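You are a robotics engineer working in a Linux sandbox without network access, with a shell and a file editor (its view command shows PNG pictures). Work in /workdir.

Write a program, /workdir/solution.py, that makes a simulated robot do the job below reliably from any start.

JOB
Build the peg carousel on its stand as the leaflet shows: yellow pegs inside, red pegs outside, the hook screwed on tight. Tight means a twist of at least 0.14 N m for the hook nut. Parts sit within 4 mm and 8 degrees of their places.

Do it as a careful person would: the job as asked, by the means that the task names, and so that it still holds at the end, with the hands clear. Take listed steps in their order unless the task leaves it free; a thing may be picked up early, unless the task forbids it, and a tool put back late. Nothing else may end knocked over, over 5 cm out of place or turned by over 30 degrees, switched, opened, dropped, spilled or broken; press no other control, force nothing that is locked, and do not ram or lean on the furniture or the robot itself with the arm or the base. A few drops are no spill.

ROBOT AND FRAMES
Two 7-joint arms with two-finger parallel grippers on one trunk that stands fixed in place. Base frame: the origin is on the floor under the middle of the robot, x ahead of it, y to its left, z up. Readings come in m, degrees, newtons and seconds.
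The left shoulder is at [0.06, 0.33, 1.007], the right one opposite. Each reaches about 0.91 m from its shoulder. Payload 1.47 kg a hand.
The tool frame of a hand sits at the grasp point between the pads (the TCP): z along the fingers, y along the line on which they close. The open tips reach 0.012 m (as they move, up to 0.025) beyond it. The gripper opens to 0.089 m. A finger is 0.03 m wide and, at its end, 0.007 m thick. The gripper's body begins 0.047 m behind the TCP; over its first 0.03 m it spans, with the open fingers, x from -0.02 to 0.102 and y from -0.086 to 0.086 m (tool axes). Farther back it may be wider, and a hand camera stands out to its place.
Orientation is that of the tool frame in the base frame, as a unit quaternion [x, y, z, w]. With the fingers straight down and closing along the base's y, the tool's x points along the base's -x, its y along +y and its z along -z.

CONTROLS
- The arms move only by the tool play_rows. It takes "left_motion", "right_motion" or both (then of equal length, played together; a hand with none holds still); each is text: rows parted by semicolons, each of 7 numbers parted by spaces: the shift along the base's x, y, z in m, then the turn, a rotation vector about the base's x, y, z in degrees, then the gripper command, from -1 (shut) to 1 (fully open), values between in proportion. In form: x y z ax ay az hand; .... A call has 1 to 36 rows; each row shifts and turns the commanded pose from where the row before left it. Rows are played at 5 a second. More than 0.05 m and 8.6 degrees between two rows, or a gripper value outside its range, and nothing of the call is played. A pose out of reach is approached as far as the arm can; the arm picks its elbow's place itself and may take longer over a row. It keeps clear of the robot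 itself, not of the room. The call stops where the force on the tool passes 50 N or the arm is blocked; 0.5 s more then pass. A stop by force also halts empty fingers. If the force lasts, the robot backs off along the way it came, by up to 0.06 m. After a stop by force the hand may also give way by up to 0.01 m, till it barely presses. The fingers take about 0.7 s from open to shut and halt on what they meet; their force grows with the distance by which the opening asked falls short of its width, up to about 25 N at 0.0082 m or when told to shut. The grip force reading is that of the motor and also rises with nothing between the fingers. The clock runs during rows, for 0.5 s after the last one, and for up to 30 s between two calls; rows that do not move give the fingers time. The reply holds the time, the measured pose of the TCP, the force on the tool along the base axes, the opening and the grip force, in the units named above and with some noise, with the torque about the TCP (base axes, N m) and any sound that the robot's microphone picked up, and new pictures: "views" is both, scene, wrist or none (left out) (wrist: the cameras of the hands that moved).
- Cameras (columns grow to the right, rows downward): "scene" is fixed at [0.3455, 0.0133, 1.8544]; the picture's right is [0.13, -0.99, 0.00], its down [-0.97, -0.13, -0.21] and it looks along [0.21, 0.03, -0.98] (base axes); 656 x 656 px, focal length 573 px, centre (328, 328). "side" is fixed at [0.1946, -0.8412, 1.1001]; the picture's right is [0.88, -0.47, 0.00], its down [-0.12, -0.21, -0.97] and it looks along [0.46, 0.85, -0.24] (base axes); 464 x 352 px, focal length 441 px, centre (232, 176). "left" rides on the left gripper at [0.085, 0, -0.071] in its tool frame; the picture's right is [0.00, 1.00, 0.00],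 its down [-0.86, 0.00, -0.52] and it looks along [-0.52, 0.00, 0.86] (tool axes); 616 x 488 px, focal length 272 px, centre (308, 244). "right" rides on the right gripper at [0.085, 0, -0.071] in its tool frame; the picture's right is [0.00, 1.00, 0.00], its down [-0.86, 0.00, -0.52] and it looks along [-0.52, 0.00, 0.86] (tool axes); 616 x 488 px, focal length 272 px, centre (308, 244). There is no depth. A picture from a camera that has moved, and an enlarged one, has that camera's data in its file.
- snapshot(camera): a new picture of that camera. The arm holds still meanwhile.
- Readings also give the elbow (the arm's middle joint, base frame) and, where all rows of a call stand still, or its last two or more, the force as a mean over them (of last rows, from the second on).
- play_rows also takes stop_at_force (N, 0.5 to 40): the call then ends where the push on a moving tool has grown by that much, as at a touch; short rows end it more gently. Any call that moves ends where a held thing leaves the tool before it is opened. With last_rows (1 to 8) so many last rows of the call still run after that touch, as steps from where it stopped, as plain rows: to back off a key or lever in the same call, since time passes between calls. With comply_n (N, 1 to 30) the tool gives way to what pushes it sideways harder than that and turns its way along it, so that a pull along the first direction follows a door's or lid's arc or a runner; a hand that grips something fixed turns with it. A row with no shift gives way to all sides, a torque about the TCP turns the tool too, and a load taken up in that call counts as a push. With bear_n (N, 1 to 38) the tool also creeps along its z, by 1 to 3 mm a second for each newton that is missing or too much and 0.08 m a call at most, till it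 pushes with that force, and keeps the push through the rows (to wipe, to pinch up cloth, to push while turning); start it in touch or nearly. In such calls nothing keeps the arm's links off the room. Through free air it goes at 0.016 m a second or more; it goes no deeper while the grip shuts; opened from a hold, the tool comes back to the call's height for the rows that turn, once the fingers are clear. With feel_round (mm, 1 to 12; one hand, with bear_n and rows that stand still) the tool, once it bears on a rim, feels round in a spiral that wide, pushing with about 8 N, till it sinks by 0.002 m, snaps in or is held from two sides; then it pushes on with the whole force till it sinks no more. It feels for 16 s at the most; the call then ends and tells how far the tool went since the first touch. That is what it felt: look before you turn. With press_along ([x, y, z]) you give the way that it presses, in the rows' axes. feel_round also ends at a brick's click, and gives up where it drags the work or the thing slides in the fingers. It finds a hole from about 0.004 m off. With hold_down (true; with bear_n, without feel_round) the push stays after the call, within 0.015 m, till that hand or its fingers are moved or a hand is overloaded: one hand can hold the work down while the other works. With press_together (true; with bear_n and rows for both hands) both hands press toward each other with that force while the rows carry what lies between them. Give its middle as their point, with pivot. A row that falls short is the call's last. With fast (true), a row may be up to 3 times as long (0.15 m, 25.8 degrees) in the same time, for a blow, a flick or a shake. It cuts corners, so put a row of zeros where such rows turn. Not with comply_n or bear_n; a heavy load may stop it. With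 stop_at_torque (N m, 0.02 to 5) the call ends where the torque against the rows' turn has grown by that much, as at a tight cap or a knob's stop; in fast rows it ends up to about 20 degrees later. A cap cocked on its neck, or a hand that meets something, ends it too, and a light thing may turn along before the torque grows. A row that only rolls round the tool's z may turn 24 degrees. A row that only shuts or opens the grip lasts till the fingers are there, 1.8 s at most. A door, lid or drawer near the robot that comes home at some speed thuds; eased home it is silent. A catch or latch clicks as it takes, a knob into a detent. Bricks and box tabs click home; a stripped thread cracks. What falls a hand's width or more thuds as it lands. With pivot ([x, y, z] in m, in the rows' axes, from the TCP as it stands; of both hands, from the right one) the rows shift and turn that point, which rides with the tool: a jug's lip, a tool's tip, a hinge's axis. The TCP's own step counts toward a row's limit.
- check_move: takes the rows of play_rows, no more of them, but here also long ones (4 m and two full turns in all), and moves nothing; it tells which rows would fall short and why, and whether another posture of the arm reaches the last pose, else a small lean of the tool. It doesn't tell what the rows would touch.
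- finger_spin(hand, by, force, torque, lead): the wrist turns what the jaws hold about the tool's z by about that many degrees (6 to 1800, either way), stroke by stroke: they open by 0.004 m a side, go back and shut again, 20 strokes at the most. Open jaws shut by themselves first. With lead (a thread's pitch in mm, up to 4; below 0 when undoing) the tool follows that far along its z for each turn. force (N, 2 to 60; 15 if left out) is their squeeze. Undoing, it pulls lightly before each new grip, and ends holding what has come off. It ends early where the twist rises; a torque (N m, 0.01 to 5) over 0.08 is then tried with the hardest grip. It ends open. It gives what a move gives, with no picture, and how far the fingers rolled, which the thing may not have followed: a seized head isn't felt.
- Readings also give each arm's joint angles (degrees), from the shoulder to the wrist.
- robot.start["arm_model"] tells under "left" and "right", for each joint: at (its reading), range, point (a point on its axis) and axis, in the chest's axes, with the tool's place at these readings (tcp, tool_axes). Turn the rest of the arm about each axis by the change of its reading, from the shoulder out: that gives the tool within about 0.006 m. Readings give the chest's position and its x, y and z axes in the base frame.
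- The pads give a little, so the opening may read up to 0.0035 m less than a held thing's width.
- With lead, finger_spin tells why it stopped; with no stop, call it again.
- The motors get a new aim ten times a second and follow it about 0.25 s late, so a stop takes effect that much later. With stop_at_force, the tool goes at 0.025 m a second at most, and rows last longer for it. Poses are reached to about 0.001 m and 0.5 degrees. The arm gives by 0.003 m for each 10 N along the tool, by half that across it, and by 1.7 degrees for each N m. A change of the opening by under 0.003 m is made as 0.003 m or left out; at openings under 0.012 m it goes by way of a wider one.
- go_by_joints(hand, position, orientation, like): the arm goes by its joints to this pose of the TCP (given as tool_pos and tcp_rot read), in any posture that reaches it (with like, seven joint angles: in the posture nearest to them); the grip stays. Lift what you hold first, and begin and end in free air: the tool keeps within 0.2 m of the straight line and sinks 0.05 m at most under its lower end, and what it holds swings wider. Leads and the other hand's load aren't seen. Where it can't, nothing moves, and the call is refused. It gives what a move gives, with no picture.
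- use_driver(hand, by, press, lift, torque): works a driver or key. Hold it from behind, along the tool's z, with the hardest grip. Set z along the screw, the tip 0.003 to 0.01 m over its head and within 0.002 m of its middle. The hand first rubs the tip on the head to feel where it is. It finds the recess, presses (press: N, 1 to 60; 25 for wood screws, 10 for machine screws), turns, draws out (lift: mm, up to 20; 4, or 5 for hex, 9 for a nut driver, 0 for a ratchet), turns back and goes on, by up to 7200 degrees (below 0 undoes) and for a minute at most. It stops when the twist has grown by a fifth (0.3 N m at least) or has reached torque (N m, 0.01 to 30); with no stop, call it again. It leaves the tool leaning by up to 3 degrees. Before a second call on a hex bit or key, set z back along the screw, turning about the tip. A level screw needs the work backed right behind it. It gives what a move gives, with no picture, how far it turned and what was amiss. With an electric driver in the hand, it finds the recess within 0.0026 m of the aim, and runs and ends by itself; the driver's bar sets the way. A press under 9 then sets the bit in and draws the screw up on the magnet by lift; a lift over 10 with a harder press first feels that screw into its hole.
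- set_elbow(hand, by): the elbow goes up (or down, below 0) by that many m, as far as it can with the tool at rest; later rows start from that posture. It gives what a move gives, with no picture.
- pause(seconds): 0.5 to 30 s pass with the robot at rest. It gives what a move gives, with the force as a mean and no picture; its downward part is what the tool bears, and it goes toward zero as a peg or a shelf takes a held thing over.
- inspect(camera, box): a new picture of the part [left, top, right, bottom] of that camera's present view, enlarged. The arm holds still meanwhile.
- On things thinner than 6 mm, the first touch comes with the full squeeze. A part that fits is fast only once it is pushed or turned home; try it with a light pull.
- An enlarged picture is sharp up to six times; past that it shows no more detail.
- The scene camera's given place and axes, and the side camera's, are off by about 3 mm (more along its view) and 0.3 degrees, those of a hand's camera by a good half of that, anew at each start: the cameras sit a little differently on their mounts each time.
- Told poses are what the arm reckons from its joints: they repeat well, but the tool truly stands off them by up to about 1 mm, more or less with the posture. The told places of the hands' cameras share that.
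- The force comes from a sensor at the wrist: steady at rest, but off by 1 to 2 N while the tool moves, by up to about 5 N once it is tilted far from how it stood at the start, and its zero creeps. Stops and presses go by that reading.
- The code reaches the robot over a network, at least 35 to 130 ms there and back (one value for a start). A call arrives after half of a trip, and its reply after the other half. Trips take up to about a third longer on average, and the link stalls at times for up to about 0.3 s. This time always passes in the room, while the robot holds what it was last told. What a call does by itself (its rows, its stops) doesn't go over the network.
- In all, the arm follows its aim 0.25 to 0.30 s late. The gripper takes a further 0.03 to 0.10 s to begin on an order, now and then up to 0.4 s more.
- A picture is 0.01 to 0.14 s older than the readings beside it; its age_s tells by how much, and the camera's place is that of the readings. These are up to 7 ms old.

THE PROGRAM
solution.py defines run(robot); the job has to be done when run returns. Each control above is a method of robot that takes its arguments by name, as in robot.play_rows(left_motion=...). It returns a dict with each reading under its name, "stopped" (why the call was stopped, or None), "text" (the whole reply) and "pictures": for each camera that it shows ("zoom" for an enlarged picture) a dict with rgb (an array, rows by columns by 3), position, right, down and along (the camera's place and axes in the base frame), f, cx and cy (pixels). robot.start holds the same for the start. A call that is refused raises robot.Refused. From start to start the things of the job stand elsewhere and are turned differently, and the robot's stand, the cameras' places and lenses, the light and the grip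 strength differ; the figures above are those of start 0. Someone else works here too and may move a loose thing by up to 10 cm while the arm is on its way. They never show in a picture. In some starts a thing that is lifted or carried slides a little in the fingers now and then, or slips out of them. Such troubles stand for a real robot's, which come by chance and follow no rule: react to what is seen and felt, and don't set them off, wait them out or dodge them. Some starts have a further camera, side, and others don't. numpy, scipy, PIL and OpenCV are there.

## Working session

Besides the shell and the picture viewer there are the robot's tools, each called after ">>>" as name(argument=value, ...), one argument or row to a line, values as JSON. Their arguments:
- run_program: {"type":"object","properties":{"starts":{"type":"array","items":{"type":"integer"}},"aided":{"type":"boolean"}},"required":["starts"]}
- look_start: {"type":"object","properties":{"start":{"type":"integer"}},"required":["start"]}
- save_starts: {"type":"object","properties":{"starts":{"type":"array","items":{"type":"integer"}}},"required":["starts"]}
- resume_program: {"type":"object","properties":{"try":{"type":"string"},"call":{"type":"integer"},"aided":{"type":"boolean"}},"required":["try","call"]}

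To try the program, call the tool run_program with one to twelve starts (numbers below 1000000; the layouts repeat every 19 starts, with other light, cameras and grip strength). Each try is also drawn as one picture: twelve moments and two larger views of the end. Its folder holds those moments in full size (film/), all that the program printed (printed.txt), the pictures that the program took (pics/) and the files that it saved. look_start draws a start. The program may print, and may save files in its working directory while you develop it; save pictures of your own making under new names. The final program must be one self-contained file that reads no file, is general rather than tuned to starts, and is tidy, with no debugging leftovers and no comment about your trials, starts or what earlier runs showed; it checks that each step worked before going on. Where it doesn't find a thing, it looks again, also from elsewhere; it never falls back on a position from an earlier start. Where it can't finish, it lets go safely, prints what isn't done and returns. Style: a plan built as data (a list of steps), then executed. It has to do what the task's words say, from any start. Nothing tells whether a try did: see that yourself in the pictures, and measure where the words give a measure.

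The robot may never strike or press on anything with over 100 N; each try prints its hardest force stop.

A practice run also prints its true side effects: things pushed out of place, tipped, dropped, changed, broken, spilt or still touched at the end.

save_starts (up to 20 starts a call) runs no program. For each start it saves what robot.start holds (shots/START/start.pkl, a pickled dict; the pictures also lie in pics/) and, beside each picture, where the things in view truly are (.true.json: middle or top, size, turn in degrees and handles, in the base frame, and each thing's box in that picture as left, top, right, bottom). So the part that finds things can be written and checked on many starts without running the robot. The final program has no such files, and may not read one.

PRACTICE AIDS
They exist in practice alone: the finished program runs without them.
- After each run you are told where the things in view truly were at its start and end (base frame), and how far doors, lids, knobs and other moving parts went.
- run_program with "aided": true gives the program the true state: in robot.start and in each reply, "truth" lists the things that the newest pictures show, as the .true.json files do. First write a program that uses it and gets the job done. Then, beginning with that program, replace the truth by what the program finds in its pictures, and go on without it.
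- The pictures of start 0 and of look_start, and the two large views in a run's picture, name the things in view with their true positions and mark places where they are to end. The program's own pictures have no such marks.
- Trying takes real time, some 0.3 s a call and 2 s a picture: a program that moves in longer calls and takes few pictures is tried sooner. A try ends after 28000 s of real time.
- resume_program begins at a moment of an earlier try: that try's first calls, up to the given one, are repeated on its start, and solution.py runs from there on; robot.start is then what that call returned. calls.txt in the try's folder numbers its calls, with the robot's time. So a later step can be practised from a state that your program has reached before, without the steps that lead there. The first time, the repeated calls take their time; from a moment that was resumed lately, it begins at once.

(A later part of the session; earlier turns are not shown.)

View /workdir/dev/m1.png

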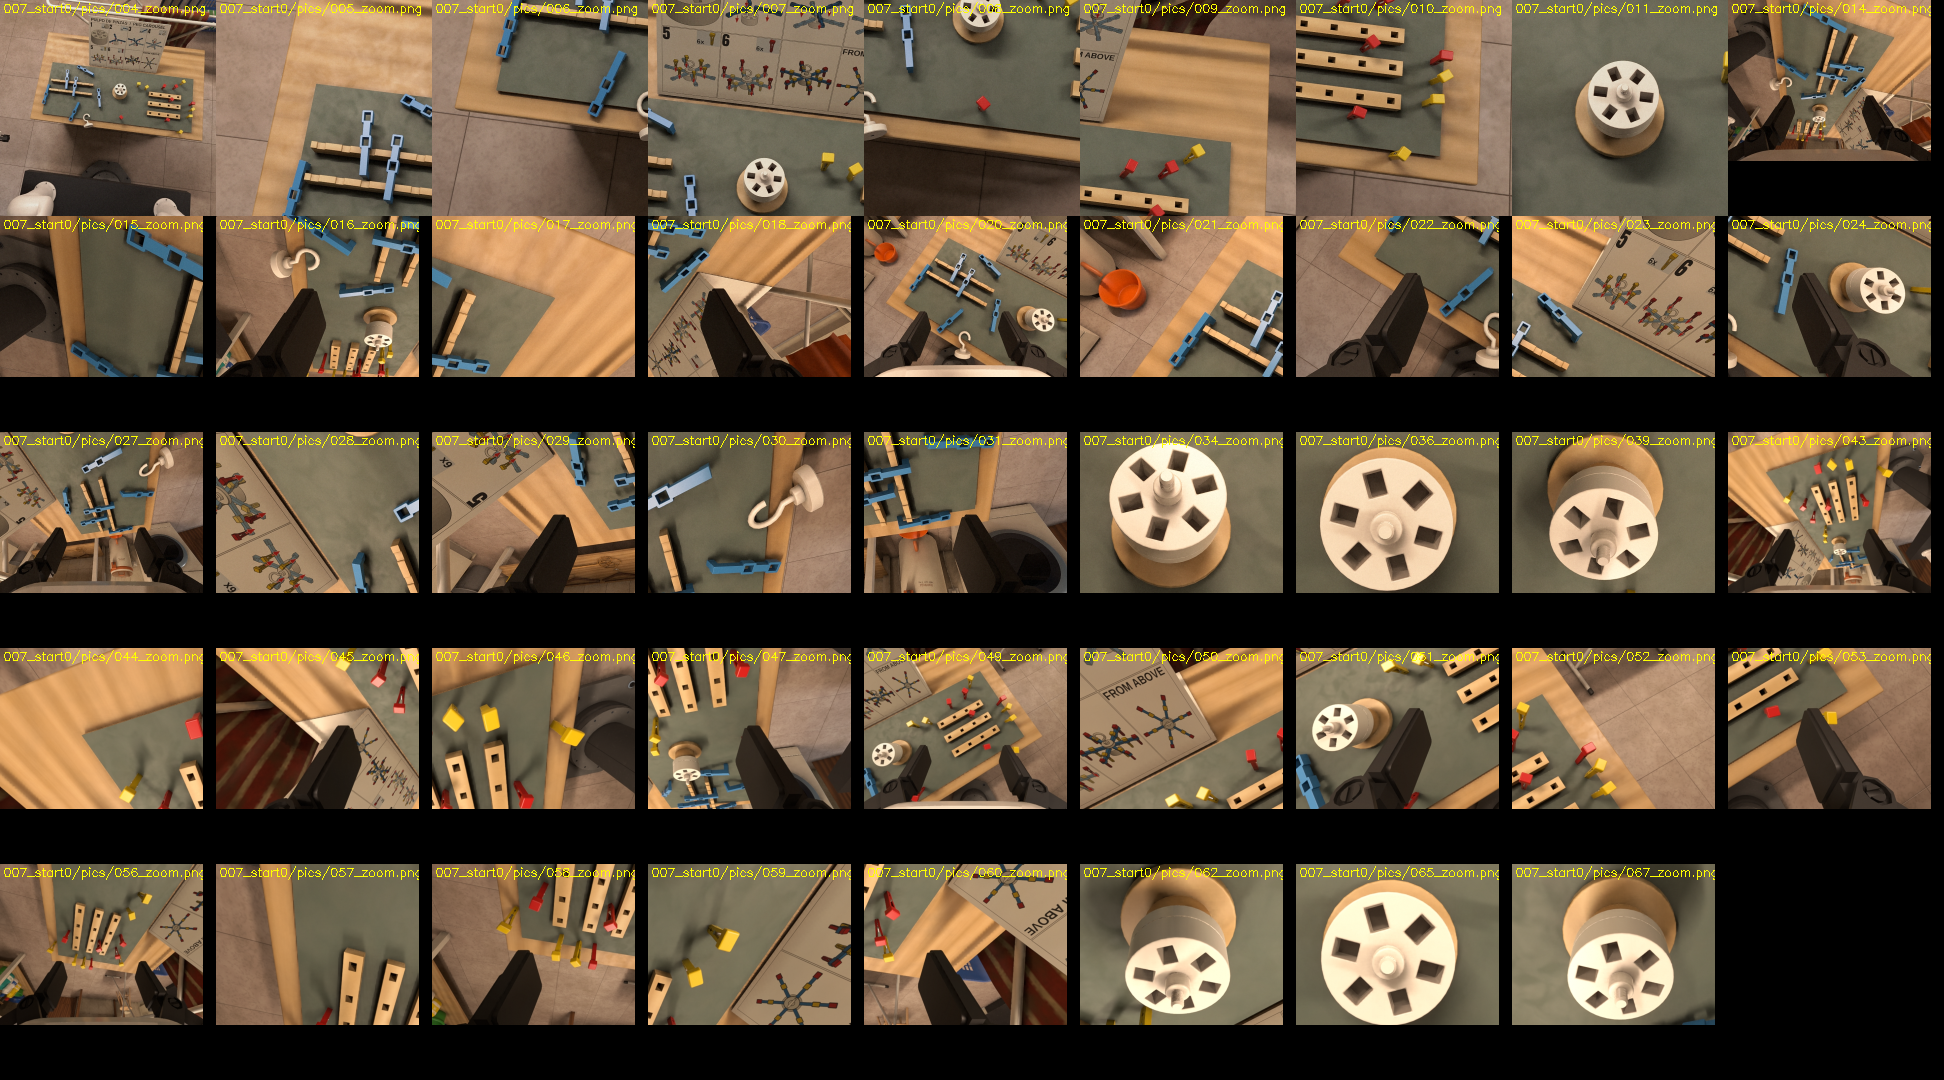

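>>> run_program(
  starts=[7,16,17,2,6,14],
)

```text
start 7: the program ran to its end; ended at 70 s after 62 calls; force stops 0; side effects: none; picture: runs/008_start7/film.png
truly, at the start (base frame, m): carousel arm middle [0.625, 0.49, 0.768], turned 0.0 degrees; hanging peg middle [0.653, -0.311, 0.779], turned -26.0 degrees; hanging peg middle [0.451, -0.284, 0.779], turned 139.0 degrees; carousel arm middle [0.5, 0.455, 0.756], turned -95.0 degrees; hanging peg middle [0.654, -0.05, 0.779], turned 14.0 degrees; hanging peg middle [0.674, -0.188, 0.756], turned 4.0 degrees; carousel arm middle [0.741, 0.334, 0.756], turned -65.0 degrees; hanging peg middle [0.747, -0.23, 0.756], turned -81.0 degrees; hanging peg middle [0.674, 0.008, 0.779], turned -9.0 degrees; carousel arm middle [0.62, 0.411, 0.758], turned 91.0 degrees; hanging peg middle [0.728, -0.167, 0.779], turned -157.0 degrees; hanging peg middle [0.546, -0.167, 0.769], turned 119.0 degrees; carousel arm middle [0.625, 0.314, 0.768], turned 0.0 degrees; hanging peg middle [0.713, 0.066, 0.779], turned 104.0 degrees; hanging peg middle [0.68, -0.231, 0.757], turned -132.0 degrees; carousel arm middle [0.537, 0.206, 0.756], turned 109.0 degrees
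truly, at the end (base frame, m): carousel arm middle [0.625, 0.49, 0.768], turned 0.0 degrees; hanging peg middle [0.653, -0.311, 0.779], turned -26.0 degrees; hanging peg middle [0.451, -0.284, 0.779], turned 139.0 degrees; carousel arm middle [0.5, 0.455, 0.756], turned -95.0 degrees; hanging peg middle [0.654, -0.05, 0.779], turned 14.0 degrees; hanging peg middle [0.674, -0.188, 0.756], turned 4.0 degrees; carousel arm middle [0.741, 0.334, 0.756], turned -65.0 degrees; hanging peg middle [0.747, -0.23, 0.756], turned -81.0 degrees; hanging peg middle [0.674, 0.008, 0.779], turned -9.0 degrees; carousel arm middle [0.62, 0.411, 0.758], turned 91.0 degrees; hanging peg middle [0.728, -0.167, 0.779], turned -157.0 degrees; hanging peg middle [0.546, -0.167, 0.769], turned 119.0 degrees; carousel arm middle [0.625, 0.314, 0.768], turned 0.0 degrees; hanging peg middle [0.713, 0.066, 0.779], turned 104.0 degrees; hanging peg middle [0.68, -0.231, 0.757], turned -132.0 degrees; carousel arm middle [0.537, 0.206, 0.756], turned 109.0 degrees
left True [-24.6 -30.2  -7.9 138.2  -4.   71.8 -29.9]
right True [-24.5 -30.2  -7.8 138.2  -4.3  71.8 -29.9]
[0.627 0.085 0.82 ] 0.8262532 [0.607 0.083 0.749] [0. 0. 0.] 0.7655036
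14 left [0.5779 0.4616 0.9873] [105.  10. 180.] view off 6 err [-0.4 -0.4 -0.3] 0.34 q [-23.  12.   5.  99.  10.  70.  84.] dq [ 14.  -0. -16.  -0.   4.   1.  -3.] t 12.5
20 left [0.5096 0.4092 0.9873] [150.  10. 180.] view off 12 err [ 0.2 -0.1  0.5] 0.23 q [-19.  -9.   6. 125.   9.  56. 132.] dq [-34.   1.  32.  -0.   6.   0.  -5.] t 15.7
26 left [0.5779 0.2444 0.9873] [-105.   10. -180.] view off 6 err [ 0.9 -0.7  0.2] 0.18 q [ -2.  10.  17. 102. -14.  69. -86.] dq [ 8. -0. -9. -0.  2. -0. -1.] t 24.3
32 left [0.6234 0.0715 0.9197] [-105.   10. -180.] view off 3 err [0.  0.2 0.5] 0.18 q [ 13.  35.  22.  78. -23.  73. -67.] dq [-9.  1. 13. -0. -8.  2.  4.] t 27.3
34 left [0.606  0.085  0.9185] [  0. -10. 180.] view off 5 err [ 0.6 -0.1  0.4] 0.44 q [ 19.  21.   7. 100.  -9.  50.  31.] dq [ 5. -0. -6. -0.  3.  0. -2.] t 31.5
36 left [0.6234 0.0985 0.9197] [105.  10. 180.] view off 3 err [ 0.3 -0.   0.2] 0.08 q [ 24.  25.  -5.  93.  12.  57. 118.] dq [ 14.  -0. -17.  -0.   8.   1.  -5.] t 35.8
[  4.8 -35.5 -31.1 137.1 -18.   75.2 -16.7]
39 right [ 0.5779 -0.2956  0.9873] [-105.   10. -180.] view off 6 err [ 0.7  0.2 -0.1] 0.13 q [-19.   7.  20. 107.   8.  64. 102.] dq [ 14.  -1. -15.  -0.   2.   0.  -2.] t 44.1
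45 right [ 0.4769 -0.1119  0.9655] [-30. -50. 180.] view off 19 err [0.5 0.4 0.4] 0.22 q [-17. -12.  59. 135. -54.  49. 111.] dq [-104.   -4.   99.    1.   12.  -12.   -7.] t 48.4
51 right [ 0.5779 -0.0784  0.9873] [105.  10. 180.] view off 6 err [ 0.7 -1.  -0.8] 0.25 q [-12.  34.  59.  82. -38.  85. -56.] dq [-32.  12.  47.  -2. -23.   8.  14.] t 54.2
57 right [0.627  0.064  0.9185] [ 90. -10. 180.] view off 21 err [-0.2  0.3  0.1] 0.35 q [  4.  55.  54.  62. -36.  73. -41.] dq [-24.  11.  48.  -1. -40.   6.  18.] t 57.2
59 right [0.5905 0.0752 0.9134] [ 15. -20. 180.] view off 5 err [-0.  -0.2  0.5] 0.34 q [  9.  35.  38.  91. -41.  48.  49.] dq [-22.   5.  28.  -1. -21.   6.  12.] t 60.6
61 right [0.6234 0.0715 0.9197] [-105.   10. -180.] view off 3 err [1.2 0.6 0.5] 0.25 q [ 20.  44.  22.  66. -10.  64. 144.] dq [ -9.   2.  14.  -1. -12.   1.   6.] t 65.3
[-21.6 -30.3 -10.2 137.9  -5.5  72.4 -28.9]
real 98 s, cpu 3 s, calls 63

start 16: the program ran to its end; ended at 74 s after 60 calls; force stops 0; side effects: none; picture: runs/008_start16/film.png
truly, at the start (base frame, m): carousel arm middle [0.637, 0.365, 0.769], turned 155.0 degrees; hanging peg middle [0.659, -0.379, 0.779], turned 106.0 degrees; hanging peg middle [0.654, -0.433, 0.779], turned -105.0 degrees; carousel arm middle [0.468, 0.199, 0.756], turned 77.0 degrees; hanging peg middle [0.595, -0.156, 0.779], turned -3.0 degrees; hanging peg middle [0.387, -0.353, 0.77], turned -19.0 degrees; carousel arm middle [0.507, 0.35, 0.769], turned 34.0 degrees; hanging peg middle [0.44, -0.324, 0.779], turned -75.0 degrees; hanging peg middle [0.51, -0.106, 0.779], turned -174.0 degrees; carousel arm middle [0.745, 0.254, 0.754], turned 130.0 degrees; hanging peg middle [0.679, -0.23, 0.779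], turned -148.0 degrees; hanging peg middle [0.602, -0.448, 0.779], turned 157.0 degrees; carousel arm middle [0.575, 0.214, 0.768], turned 0.0 degrees; hanging peg middle [0.674, -0.152, 0.779], turned 68.0 degrees; hanging peg middle [0.605, -0.415, 0.779], turned -173.0 degrees; carousel arm middle [0.542, 0.076, 0.756], turned -22.0 degrees
truly, at the end (base frame, m): carousel arm middle [0.637, 0.365, 0.769], turned 155.0 degrees; hanging peg middle [0.659, -0.379, 0.779], turned 106.0 degrees; hanging peg middle [0.654, -0.433, 0.779], turned -105.0 degrees; carousel arm middle [0.468, 0.199, 0.756], turned 77.0 degrees; hanging peg middle [0.595, -0.156, 0.779], turned -3.0 degrees; hanging peg middle [0.387, -0.353, 0.77], turned -19.0 degrees; carousel arm middle [0.507, 0.35, 0.769], turned 34.0 degrees; hanging peg middle [0.44, -0.324, 0.779], turned -75.0 degrees; hanging peg middle [0.51, -0.106, 0.779], turned -174.0 degrees; carousel arm middle [0.745, 0.254, 0.754], turned 130.0 degrees; hanging peg middle [0.679, -0.23, 0.779], turned -148.0 degrees; hanging peg middle [0.602, -0.448, 0.779], turned 157.0 degrees; carousel arm middle [0.575, 0.214, 0.768], turned 0.0 degrees; hanging peg middle [0.674, -0.152, 0.779], turned 68.0 degrees; hanging peg middle [0.605, -0.415, 0.779], turned -173.0 degrees; carousel arm middle [0.542, 0.076, 0.756], turned -22.0 degrees
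left True [-23.7 -30.3  -8.6 138.1  -4.3  71.9 -29.9]
right True [-24.3 -30.   -8.  137.9  -4.   72.1 -30. ]
[ 0.581 -0.007  0.82 ] 0.8532467 [ 0.559 -0.007  0.749] [0. 0. 0.] 0.74928343
12 left [0.5299 0.3716 0.9873] [105.  10. 180.] view off 6 err [-0.3 -0.8 -0.4] 0.55 q [-25.  -1.  15. 116.  12.  65.  91.] dq [-91.   3.  89.  -0.   5.   1.  -4.] t 12.6
18 left [0.4616 0.3192 0.9873] [150.  10. 180.] view off 12 err [0.3 0.9 0.4] 0.24 q [-27. -22.  23. 136.  17.  57. 137.] dq [-1. -0.  1.  0.  0.  0. -1.] t 16.0
24 left [0.5299 0.1544 0.9873] [-105.   10. -180.] view off 6 err [ 1.2 -0.2  0.1] 0.41 q [  2.   7.  24. 106. -14.  70. -74.] dq [  9.  -1. -10.   0.   1.  -1.  -1.] t 24.9
30 left [ 0.5774 -0.0205  0.9197] [-105.   10. -180.] view off 3 err [ 0.1 -0.1  0.4] 0.02 q [ 21.  39.  25.  73. -25.  77. -57.] dq [-11.   2.  17.  -1. -10.   2.   5.] t 28.1
32 left [ 0.5432 -0.007   0.9134] [  0. -20. 180.] view off 5 err [ 0.2  0.7 -0.1] 0.12 q [ 30.  16.   9. 111. -23.  39.  54.] dq [ 8. -1. -8.  0.  4. -1. -3.] t 32.4
34 left [0.5774 0.0065 0.9197] [105.  10. 180.] view off 3 err [ 0.  -0.1  0.7] 0.12 q [ 28.  24.   2.  95.   8.  54. 131.] dq [ 8. -1. -9.  0.  5.  0. -3.] t 36.7
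[  6.9 -36.2 -32.6 137.  -19.2  75.6 -15.1]
37 right [ 0.5299 -0.3856  0.9873] [-105.   10. -180.] view off 6 err [-0.4 -0.7 -0.2] 0.38 q [-25.  -1.  14. 115.  11.  66.  90.] dq [-96.   4.  94.  -0.   5.   1.  -3.] t 45.4
43 right [ 0.4616 -0.3332  0.9873] [-150.   10.  180.] view off 12 err [ 0.5 -0.1  0.1] 0.17 q [-25. -21.  20. 136.  16.  57. 136.] dq [ 3.  1. -2. -0. -1. -0.  1.] t 48.8
49 right [ 0.5299 -0.1684  0.9873] [105.  10. 180.] view off 6 err [ 1.1  0.5 -0.1] 0.39 q [  4.   6.  20. 107. -12.  70. -76.] dq [ 18.  -1. -19.  -0.   3.  -0.  -2.] t 57.6
55 right [0.5774 0.0065 0.9197] [105.  10. 180.] view off 3 err [ 0.4  0.3 -0.7] 0.31 q [ 19.  37.  25.  76. -25.  76. -57.] dq [-11.   2.  17.  -1. -10.   2.   5.] t 60.8
57 right [ 0.56   -0.007   0.9185] [  0. -10. 180.] view off 5 err [-0.6 -0.4  1.2] 0.29 q [ 26.  21.  11. 100. -12.  52.  42.] dq [ 3. -0. -3. -0.  1.  0. -1.] t 65.1
59 right [ 0.5774 -0.0205  0.9197] [-105.   10. -180.] view off 3 err [0.6 0.1 0.3] 0.14 q [ 30.  23.  -2.  97.  10.  54. 128.] dq [ 12.  -0. -14.  -0.   7.   1.  -4.] t 69.4
[  9.9 -37.6 -34.7 137.1 -20.9  76.  -13.6]
real 102 s, cpu 3 s, calls 61

start 17: the program ran to its end; ended at 71 s after 60 calls; force stops 0; side effects: none; picture: runs/008_start17/film.png
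truly, at the start (base frame, m): carousel arm middle [0.515, 0.3, 0.756], turned 119.0 degrees; hanging peg middle [0.523, -0.397, 0.779], turned 148.0 degrees; hanging peg middle [0.456, -0.276, 0.779], turned 173.0 degrees; carousel arm middle [0.68, 0.471, 0.751], turned -60.0 degrees; hanging peg middle [0.462, 0.091, 0.779], turned 148.0 degrees; hanging peg middle [0.561, -0.264, 0.779], turned 141.0 degrees; carousel arm middle [0.541, 0.403, 0.779], turned -26.0 degrees; hanging peg middle [0.459, -0.239, 0.779], turned -85.0 degrees; hanging peg middle [0.679, -0.122, 0.779], turned 33.0 degrees; carousel arm middle [0.675, 0.338, 0.771], turned 45.0 degrees; hanging peg middle [0.598, -0.357, 0.779], turned -137.0 degrees; hanging peg middle [0.686, -0.362, 0.779], turned 139.0 degrees; carousel arm middle [0.625, 0.264, 0.768], turned 0.0 degrees; hanging peg middle [0.453, -0.013, 0.779], turned 91.0 degrees; hanging peg middle [0.735, -0.197, 0.779], turned 56.0 degrees; carousel arm middle [0.637, 0.181, 0.756], turned 179.0 degrees
truly, at the end (base frame, m): carousel arm middle [0.515, 0.3, 0.756], turned 119.0 degrees; hanging peg middle [0.523, -0.397, 0.779], turned 148.0 degrees; hanging peg middle [0.456, -0.276, 0.779], turned 173.0 degrees; carousel arm middle [0.68, 0.471, 0.751], turned -60.0 degrees; hanging peg middle [0.462, 0.091, 0.779], turned 148.0 degrees; hanging peg middle [0.561, -0.264, 0.779], turned 141.0 degrees; carousel arm middle [0.541, 0.403, 0.779], turned -26.0 degrees; hanging peg middle [0.459, -0.239, 0.779], turned -85.0 degrees; hanging peg middle [0.679, -0.122, 0.779], turned 33.0 degrees; carousel arm middle [0.675, 0.338, 0.771], turned 45.0 degrees; hanging peg middle [0.598, -0.357, 0.779], turned -137.0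 degrees; hanging peg middle [0.686, -0.362, 0.779], turned 139.0 degrees; carousel arm middle [0.625, 0.264, 0.768], turned 0.0 degrees; hanging peg middle [0.453, -0.013, 0.779], turned 91.0 degrees; hanging peg middle [0.735, -0.197, 0.779], turned 56.0 degrees; carousel arm middle [0.637, 0.181, 0.756], turned 179.0 degrees
left True [-24.7 -30.2  -7.7 138.1  -3.9  71.8 -30. ]
right True [-24.4 -30.1  -7.8 137.9  -4.2  72.  -29.9]
[0.633 0.043 0.82 ] 0.8078314 [0.611 0.043 0.749] [0. 0. 0.] 0.7766571
12 left [0.5819 0.4216 0.9873] [105.  10. 180.] view off 6 err [ 0.3 -0.1  0.2] 0.38 q [-22.  11.   8. 101.   9.  69.  88.] dq [ 14.  -0. -15.  -0.   3.   1.  -2.] t 13.1
18 left [0.5136 0.3692 0.9873] [150.  10. 180.] view off 12 err [-0.7  0.1 -0. ] 0.22 q [-18. -10.  10. 126.  10.  56. 137.] dq [ 35.   3. -32.   1.  -8.  -2.   6.] t 16.2
24 left [0.5819 0.2044 0.9873] [-105.   10. -180.] view off 6 err [ 0.9 -0.4 -0.3] 0.35 q [ -2.  13.  21.  98. -16.  70. -80.] dq [-1.  0.  1.  0. -0. -0.  0.] t 24.8
30 left [0.6294 0.0295 0.9197] [-105.   10. -180.] view off 3 err [-0.6  0.3  0.8] 0.32 q [ 16.  42.  24.  67. -26.  78. -64.] dq [-10.   2.  17.  -0. -11.   2.   5.] t 27.7
32 left [0.612  0.043  0.9185] [  0. -10. 180.] view off 5 err [ 0.1 -0.6  0.1] 0.27 q [ 21.  26.   9.  93. -11.  53.  35.] dq [ 2.  0. -2. -0.  1.  0. -1.] t 31.9
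34 left [0.6294 0.0565 0.9197] [105.  10. 180.] view off 3 err [-0.2  0.4  0.5] 0.27 q [ 27.  29.  -4.  87.  12.  58. 122.] dq [ 11.  -0. -14.  -0.   8.   1.  -5.] t 36.1
[  5.1 -36.  -31.2 137.5 -18.5  75.  -16.3]
37 right [ 0.5819 -0.3356  0.9873] [-105.   10. -180.] view off 6 err [ 0.3 -0.1  0.1] 0.13 q [-20.   8.  16. 105.   8.  65.  98.] dq [ 14.  -1. -15.  -0.   3.   0.  -2.] t 44.4
43 right [ 0.4809 -0.1519  0.9655] [-30. -50. 180.] view off 19 err [-0.2 -0.9  0.2] 0.18 q [-20. -20.  56. 142. -49.  39. 104.] dq [-86.  -9.  80.   2.  19. -18. -12.] t 48.6
49 right [ 0.5819 -0.1184  0.9873] [105.  10. 180.] view off 6 err [-0.3 -0.  -0.9] 0.39 q [-14.  27.  51.  88. -30.  79. -64.] dq [-28.   7.  37.  -1. -15.   5.   9.] t 54.4
55 right [0.626  0.0551 0.9197] [120.  10. 180.] view off 6 err [0.3 0.2 0.8] 0.46 q [ 21.  57.  41.  47. -43.  88. -69.] dq [-14.   5.  35.  -2. -28.   6.  10.] t 57.2
57 right [0.5952 0.043  0.9134] [  0. -20. 180.] view off 5 err [ 0.2 -0.8  0.2] 0.35 q [ 14.  31.  30.  93. -37.  49.  60.] dq [-16.   3.  19.  -1. -12.   4.   6.] t 61.9
59 right [0.6294 0.0295 0.9197] [-105.   10. -180.] view off 3 err [ 0.1 -0.1 -0.6] 0.17 q [ 17.  39.  19.  74.  -6.  62. 139.] dq [-8.  1. 11. -0. -8.  0.  4.] t 66.1
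[-16.5 -30.9 -14.5 137.7  -7.4  72.5 -26.8]
real 95 s, cpu 3 s, calls 61

start 2: the program ran to its end; ended at 69 s after 62 calls; force stops 0; side effects: none; picture: runs/008_start2/film.png
truly, at the start (base frame, m): carousel arm middle [0.739, 0.283, 0.769], turned -154.0 degrees; hanging peg middle [0.745, -0.347, 0.779], turned 26.0 degrees; hanging peg middle [0.506, -0.444, 0.779], turned -111.0 degrees; carousel arm middle [0.564, 0.112, 0.756], turned -101.0 degrees; hanging peg middle [0.52, -0.192, 0.779], turned -72.0 degrees; hanging peg middle [0.631, -0.493, 0.779], turned 27.0 degrees; carousel arm middle [0.675, 0.202, 0.768], turned 0.0 degrees; hanging peg middle [0.659, -0.373, 0.779], turned 104.0 degrees; hanging peg middle [0.552, -0.155, 0.779], turned -132.0 degrees; carousel arm middle [0.675, 0.158, 0.768], turned 0.0 degrees; hanging peg middle [0.587, -0.506, 0.779], turned -92.0 degrees; hanging peg middle [0.507, -0.318, 0.779], turned -57.0 degrees; carousel arm middle [0.587, 0.31, 0.751], turned -103.0 degrees; hanging peg middle [0.548, -0.049, 0.779], turned 67.0 degrees; hanging peg middle [0.519, -0.349, 0.757], turned 176.0 degrees; carousel arm middle [0.659, 0.012, 0.758], turned 145.0 degrees
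truly, at the end (base frame, m): carousel arm middle [0.739, 0.283, 0.769], turned -154.0 degrees; hanging peg middle [0.745, -0.347, 0.779], turned 26.0 degrees; hanging peg middle [0.506, -0.444, 0.779], turned -111.0 degrees; carousel arm middle [0.564, 0.112, 0.756], turned -101.0 degrees; hanging peg middle [0.52, -0.192, 0.779], turned -72.0 degrees; hanging peg middle [0.631, -0.493, 0.779], turned 27.0 degrees; carousel arm middle [0.675, 0.202, 0.768], turned 0.0 degrees; hanging peg middle [0.659, -0.373, 0.779], turned 104.0 degrees; hanging peg middle [0.552, -0.155, 0.779], turned -132.0 degrees; carousel arm middle [0.675, 0.158, 0.768], turned 0.0 degrees; hanging peg middle [0.587, -0.506, 0.779], turned -92.0 degrees; hanging peg middle [0.507, -0.318, 0.779], turned -57.0 degrees; carousel arm middle [0.587, 0.31, 0.751], turned -103.0 degrees; hanging peg middle [0.548, -0.049, 0.779], turned 67.0 degrees; hanging peg middle [0.519, -0.349, 0.757], turned 176.0 degrees; carousel arm middle [0.659, 0.012, 0.758], turned 145.0 degrees
left True [-24.8 -30.   -7.5 137.9  -4.   72.1 -29.9]
right True [-24.5 -30.   -7.9 138.   -4.1  72.  -30. ]
[ 0.681 -0.107  0.82 ] 0.784236 [ 0.661 -0.107  0.749] [0. 0. 0.] 0.7436982
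14 left [0.6319 0.2716 0.9873] [105.  10. 180.] view off 6 err [0.1 0.4 0.1] 0.34 q [-12.  18.  17.  93.   4.  67. 108.] dq [-2.  0.  2.  0. -1. -0.  1.] t 11.8
20 left [0.5159 0.1241 0.9655] [ 15. -50. 180.] view off 13 err [-0.6 -0.8  0.1] 0.45 q [ -9. -11.  41. 139. -69.  31. 104.] dq [-75.  -2.  72.   1.   9. -10.  -4.] t 16.4
26 left [0.6319 0.0544 0.9873] [-105.   10. -180.] view off 6 err [-0.4  1.3 -0.6] 0.12 q [  5.  44.  45.  61. -38.  91. -62.] dq [-20.   7.  38.  -1. -24.   6.  11.] t 21.6
32 left [ 0.6123 -0.1467  0.882 ] [ 30. -50. 180.] view off 22 err [0.1 0.6 0.7] 0.25 q [ 48.  58.  13.  56. -64.  75. 108.] dq [-3.  0.  7.  0. -6.  2.  1.] t 27.2
34 left [ 0.6432 -0.107   0.9134] [  0. -20. 180.] view off 5 err [-0.  -0.3  0. ] 0.14 q [ 20.  50.  35.  64. -45.  62.  60.] dq [-15.   5.  28.  -2. -23.   7.   9.] t 29.8
36 left [ 0.673  -0.077   0.9158] [105.  20. 180.] view off 11 err [-0.2  0.8  0. ] 0.27 q [ 12.  51.  31.  61. -11.  58. 140.] dq [-14.   3.  24.   0. -22.  -0.   9.] t 33.9
[-41.1 -30.1   5.8 138.3   3.2  71.5 -36.8]
39 right [ 0.6319 -0.4856  0.9873] [-105.   10. -180.] view off 6 err [ 0.5 -0.5  0.2] 0.31 q [-19.  24.   0.  82.  10.  75.  84.] dq [  8.  -0. -11.  -0.   4.   1.  -2.] t 42.9
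45 right [ 0.5636 -0.4332  0.9873] [-150.   10.  180.] view off 12 err [-0.4  0.  -0. ] 0.19 q [-12.   2.  -3. 113.   8.  58. 132.] dq [ 63.  -3. -65.  -0.   5.   0.  -4.] t 45.8
51 right [ 0.6319 -0.2684  0.9873] [105.  10. 180.] view off 6 err [ 0.8  0.3 -0.3] 0.40 q [ -9.  21.  23.  89. -19.  72. -86.] dq [-8.  1. 10. -0. -4.  1.  3.] t 54.2
57 right [ 0.6774 -0.0935  0.9197] [105.  10. 180.] view off 3 err [ 0.  -0.3  0.5] 0.36 q [ 12.  45.  23.  61. -26.  79. -71.] dq [ -9.   1.  16.  -0. -11.   2.   5.] t 57.0
59 right [ 0.66   -0.107   0.9185] [  0. -10. 180.] view off 5 err [0.7 0.9 0.4] 0.27 q [ 15.  29.   8.  89. -10.  54.  27.] dq [ 2. -0. -2. -0.  1. -0. -1.] t 61.2
61 right [ 0.6774 -0.1205  0.9197] [-105.   10. -180.] view off 3 err [-0.3  0.4  0.3] 0.28 q [ 20.  34.  -6.  79.  13.  62. 115.] dq [ 10.  -0. -14.   0.   9.   1.  -5.] t 65.3
[  0.4 -34.4 -28.  137.5 -15.8  74.1 -18.9]
real 104 s, cpu 3 s, calls 63

start 6: the program ran to its end; ended at 73 s after 63 calls; force stops 0; side effects: none; picture: runs/008_start6/film.png
truly, at the start (base frame, m): carousel arm middle [0.625, 0.34, 0.768], turned 0.0 degrees; hanging peg middle [0.647, -0.46, 0.779], turned -24.0 degrees; hanging peg middle [0.733, -0.345, 0.779], turned 9.0 degrees; carousel arm middle [0.735, 0.209, 0.756], turned 101.0 degrees; hanging peg middle [0.495, -0.102, 0.779], turned -11.0 degrees; hanging peg middle [0.737, -0.302, 0.779], turned -159.0 degrees; carousel arm middle [0.538, 0.229, 0.77], turned -27.0 degrees; hanging peg middle [0.459, -0.345, 0.779], turned 99.0 degrees; hanging peg middle [0.737, -0.213, 0.779], turned 27.0 degrees; carousel arm middle [0.552, 0.285, 0.769], turned 1.0 degrees; hanging peg middle [0.469, -0.297, 0.779], turned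 81.0 degrees; hanging peg middle [0.508, -0.47, 0.779], turned -118.0 degrees; carousel arm middle [0.625, 0.164, 0.768], turned 0.0 degrees; hanging peg middle [0.541, -0.213, 0.779], turned -20.0 degrees; hanging peg middle [0.735, -0.41, 0.779], turned -57.0 degrees; carousel arm middle [0.609, 0.075, 0.758], turned 53.0 degrees
truly, at the end (base frame, m): carousel arm middle [0.625, 0.34, 0.768], turned 0.0 degrees; hanging peg middle [0.647, -0.46, 0.779], turned -24.0 degrees; hanging peg middle [0.733, -0.345, 0.779], turned 9.0 degrees; carousel arm middle [0.735, 0.209, 0.756], turned 101.0 degrees; hanging peg middle [0.495, -0.102, 0.779], turned -11.0 degrees; hanging peg middle [0.737, -0.302, 0.779], turned -159.0 degrees; carousel arm middle [0.538, 0.229, 0.77], turned -27.0 degrees; hanging peg middle [0.459, -0.345, 0.779], turned 99.0 degrees; hanging peg middle [0.737, -0.213, 0.779], turned 27.0 degrees; carousel arm middle [0.552, 0.285, 0.769], turned 1.0 degrees; hanging peg middle [0.469, -0.297, 0.779], turned 81.0 degrees; hanging peg middle [0.508, -0.47, 0.779], turned -118.0 degrees; carousel arm middle [0.625, 0.164, 0.768], turned 0.0 degrees; hanging peg middle [0.541, -0.213, 0.779], turned -20.0 degrees; hanging peg middle [0.735, -0.41, 0.779], turned -57.0 degrees; carousel arm middle [0.609, 0.075, 0.758], turned 53.0 degrees
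left True [-24.3 -30.1  -8.2 138.   -4.   72.  -29.9]
right True [-24.3 -30.2  -7.8 138.1  -4.4  71.9 -29.8]
[ 0.629 -0.059  0.82 ] 0.6821634 [ 0.611 -0.059  0.749] [0. 0. 0.] 0.71416324
14 left [0.5819 0.3196 0.9873] [105.  10. 180.] view off 6 err [-0.8 -1.1  0.4] 0.59 q [-19.   8.  17. 105.   8.  66. 100.] dq [ 13.  -1. -14.  -0.   2.   1.  -2.] t 13.5
20 left [0.4809 0.1359 0.9655] [ 30. -50. 180.] view off 19 err [0.4 0.8 0.6] 0.58 q [-19. -17.  56. 139. -51.  42. 107.] dq [-92.  -8.  86.   2.  16. -16.  -9.] t 17.9
26 left [0.5819 0.1024 0.9873] [-105.   10. -180.] view off 6 err [ 0.1 -0.3 -0.7] 0.02 q [-13.  30.  54.  86. -34.  82. -60.] dq [-30.   9.  41.  -1. -19.   6.  11.] t 23.8
32 left [ 0.622  -0.0711  0.9197] [-120.   10.  180.] view off 6 err [-0.1 -0.6  0.7] 0.42 q [ 25.  61.  43.  39. -46.  92. -70.] dq [-12.   6.  37.  -3. -31.   7.   8.] t 26.8
34 left [ 0.5912 -0.059   0.9134] [  0. -20. 180.] view off 5 err [ 0.4 -0.   0.4] 0.35 q [ 13.  33.  34.  90. -40.  52.  63.] dq [-18.   4.  24.  -1. -16.   6.   9.] t 31.4
36 left [ 0.6254 -0.0455  0.9197] [105.  10. 180.] view off 3 err [-0.3  0.9 -0.7] 0.28 q [ 16.  40.  23.  73.  -9.  62. 142.] dq [-10.   2.  15.   1. -11.   0.   6.] t 35.7
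[-21.5 -30.7 -10.1 138.2  -5.6  71.9 -28.2]
39 right [ 0.5819 -0.4376  0.9873] [-105.   10. -180.] view off 6 err [-0.5 -1.1 -0. ] 0.47 q [-22.  11.   7. 100.   9.  68.  86.] dq [ 14.  -1. -15.   0.   3.  -0.  -2.] t 44.4
45 right [ 0.5024 -0.3581  0.9873] [-165.   10. -180.] view off 6 err [-0.3  0.3  0.9] 0.23 q [-17. -13.  11. 130.   8.  54. 155.] dq [ 52.  12. -46.   2. -22.  -6.  17.] t 48.1
52 right [ 0.5819 -0.2204  0.9873] [105.  10. 180.] view off 6 err [-1.  -1.2 -0. ] 0.54 q [ -1.  12.  18. 100. -15.  70. -82.] dq [ 3. -0. -3.  0.  1. -0. -0.] t 57.6
58 right [ 0.6254 -0.0455  0.9197] [105.  10. 180.] view off 3 err [-0.2 -0.  -0.3] 0.55 q [ 15.  39.  23.  72. -24.  76. -65.] dq [-10.   2.  15.  -1.  -9.   2.   4.] t 60.6
60 right [ 0.608  -0.059   0.9185] [  0. -10. 180.] view off 5 err [ 0.6 -0.4 -0.2] 0.17 q [ 21.  24.   8.  97. -10.  52.  34.] dq [ 4. -0. -4. -0.  2. -0. -1.] t 64.9
62 right [ 0.6254 -0.0725  0.9197] [-105.   10. -180.] view off 3 err [0.1 0.  0.2] 0.14 q [ 26.  27.  -5.  90.  12.  57. 121.] dq [ 13.  -0. -16.  -0.   8.   1.  -5.] t 69.1
[  6.8 -36.2 -32.4 137.2 -19.1  75.4 -15.1]
real 100 s, cpu 3 s, calls 64

start 14: the program ran to its end; ended at 72 s after 63 calls; force stops 0; side effects: none; picture: runs/008_start14/film.png
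truly, at the start (base frame, m): carousel arm middle [0.707, 0.478, 0.751], turned -156.0 degrees; hanging peg middle [0.772, -0.182, 0.779], turned 40.0 degrees; hanging peg middle [0.766, -0.237, 0.779], turned 66.0 degrees; carousel arm middle [0.675, 0.396, 0.768], turned 0.0 degrees; hanging peg middle [0.539, -0.155, 0.779], turned 9.0 degrees; hanging peg middle [0.62, -0.211, 0.774], turned 99.0 degrees; carousel arm middle [0.562, 0.274, 0.756], turned 84.0 degrees; hanging peg middle [0.727, -0.342, 0.779], turned -135.0 degrees; hanging peg middle [0.751, 0.073, 0.779], turned -143.0 degrees; carousel arm middle [0.542, 0.414, 0.756], turned 131.0 degrees; hanging peg middle [0.726, -0.253, 0.779], turned -55.0 degrees; hanging peg middle [0.541, -0.352, 0.779], turned -67.0 degrees; carousel arm middle [0.68, 0.33, 0.771], turned -6.0 degrees; hanging peg middle [0.676, -0.016, 0.779], turned -178.0 degrees; hanging peg middle [0.605, -0.338, 0.779], turned -49.0 degrees; carousel arm middle [0.61, 0.172, 0.756], turned -100.0 degrees
truly, at the end (base frame, m): carousel arm middle [0.707, 0.478, 0.751], turned -156.0 degrees; hanging peg middle [0.772, -0.182, 0.779], turned 40.0 degrees; hanging peg middle [0.766, -0.237, 0.779], turned 66.0 degrees; carousel arm middle [0.675, 0.396, 0.768], turned 0.0 degrees; hanging peg middle [0.539, -0.155, 0.779], turned 9.0 degrees; hanging peg middle [0.62, -0.211, 0.774], turned 99.0 degrees; carousel arm middle [0.562, 0.274, 0.756], turned 84.0 degrees; hanging peg middle [0.727, -0.342, 0.779], turned -135.0 degrees; hanging peg middle [0.751, 0.073, 0.779], turned -143.0 degrees; carousel arm middle [0.542, 0.414, 0.756], turned 131.0 degrees; hanging peg middle [0.726, -0.253, 0.779], turned -55.0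 degrees; hanging peg middle [0.541, -0.352, 0.779], turned -67.0 degrees; carousel arm middle [0.68, 0.33, 0.771], turned -6.0 degrees; hanging peg middle [0.676, -0.016, 0.779], turned -178.0 degrees; hanging peg middle [0.605, -0.338, 0.779], turned -49.0 degrees; carousel arm middle [0.61, 0.172, 0.756], turned -100.0 degrees
left True [-23.7 -30.2  -8.5 138.   -4.4  72.2 -29.7]
right True [-24.5 -30.3  -7.9 138.2  -4.1  71.7 -30.1]
[0.675 0.043 0.82 ] 0.8654576 [0.657 0.041 0.749] [0. 0. 0.] 0.70607007
15 left [0.6279 0.4196 0.9873] [105.  10. 180.] view off 6 err [-0.5  0.3 -0.5] 0.23 q [-17.  20.   5.  89.   9.  71.  90.] dq [ 7. -0. -8. -0.  3.  0. -2.] t 13.0
21 left [0.5596 0.3672 0.9873] [150.  10. 180.] view off 12 err [-0.4  0.3  0.6] 0.29 q [-10.  -1.   4. 117.   7.  56. 140.] dq [ 85.   8. -81.   1. -11.  -2.   8.] t 16.3
27 left [0.6279 0.2024 0.9873] [-105.   10. -180.] view off 6 err [ 0.9 -0.5  0.7] 0.09 q [ -6.  24.  29.  85. -22.  76. -78.] dq [-13.   2.  17.  -1.  -7.   2.   4.] t 25.3
33 left [0.668  0.0309 0.9197] [-120.   10.  180.] view off 6 err [ 0.4 -0.8 -0.3] 0.19 q [ 15.  50.  28.  56. -32.  80. -79.] dq [-11.   3.  22.  -1. -16.   3.   7.] t 28.4
35 left [0.6372 0.043  0.9134] [  0. -20. 180.] view off 5 err [ 0.7  0.8 -0.1] 0.23 q [ 19.  25.  12.  99. -22.  40.  43.] dq [-0. -0.  0.  0. -0. -0. -0.] t 33.1
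37 left [0.6714 0.0565 0.9197] [105.  10. 180.] view off 3 err [ 0.2 -0.4  0.7] 0.14 q [ 22.  38.   0.  73.   9.  64. 123.] dq [ 5. -0. -8. -0.  5.  1. -3.] t 37.3
[ -2.4 -33.8 -25.6 137.8 -14.4  73.8 -20.2]
40 right [ 0.6279 -0.3376  0.9873] [-105.   10. -180.] view off 6 err [-0.1  0.   0.2] 0.49 q [-15.  17.  12.  93.   7.  68.  99.] dq [ 3. -0. -3. -0.  1.  0. -1.] t 45.9
46 right [ 0.5269 -0.1539  0.9655] [-30. -50. 180.] view off 19 err [0.2 0.3 0.1] 0.48 q [ -1.  -5.  36. 134. -65.  46. 110.] dq [-90.   1.  87.   1.   6.  -7.  -3.] t 50.6
52 right [ 0.6279 -0.1204  0.9873] [105.  10. 180.] view off 6 err [ 0.5 -0.5 -1. ] 0.44 q [ -6.  35.  44.  75. -32.  83. -67.] dq [-23.   6.  34.  -1. -18.   5.   9.] t 56.6
58 right [0.6696 0.0227 0.9185] [ 75. -10. 180.] view off 24 err [-0.3  0.1 -0.2] 0.47 q [  7.  52.  40.  59. -25.  70. -36.] dq [-17.   6.  33.  -0. -28.   3.  12.] t 59.8
60 right [0.6385 0.0332 0.9134] [ 15. -20. 180.] view off 5 err [-0.4 -0.4  0.7] 0.49 q [ 13.  34.  26.  89. -29.  44.  36.] dq [-13.   2.  17.  -0. -13.   2.   7.] t 62.8
62 right [0.6714 0.0295 0.9197] [-105.   10. -180.] view off 3 err [ 0.6  0.3 -1.2] 0.41 q [ 22.  49.  11.  56.  -1.  69. 134.] dq [-2.  0.  4. -0. -3. -0.  1.] t 67.5
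[-10.6 -32.2 -19.4 138.  -10.3  72.7 -24.2]
real 100 s, cpu 3 s, calls 64
```

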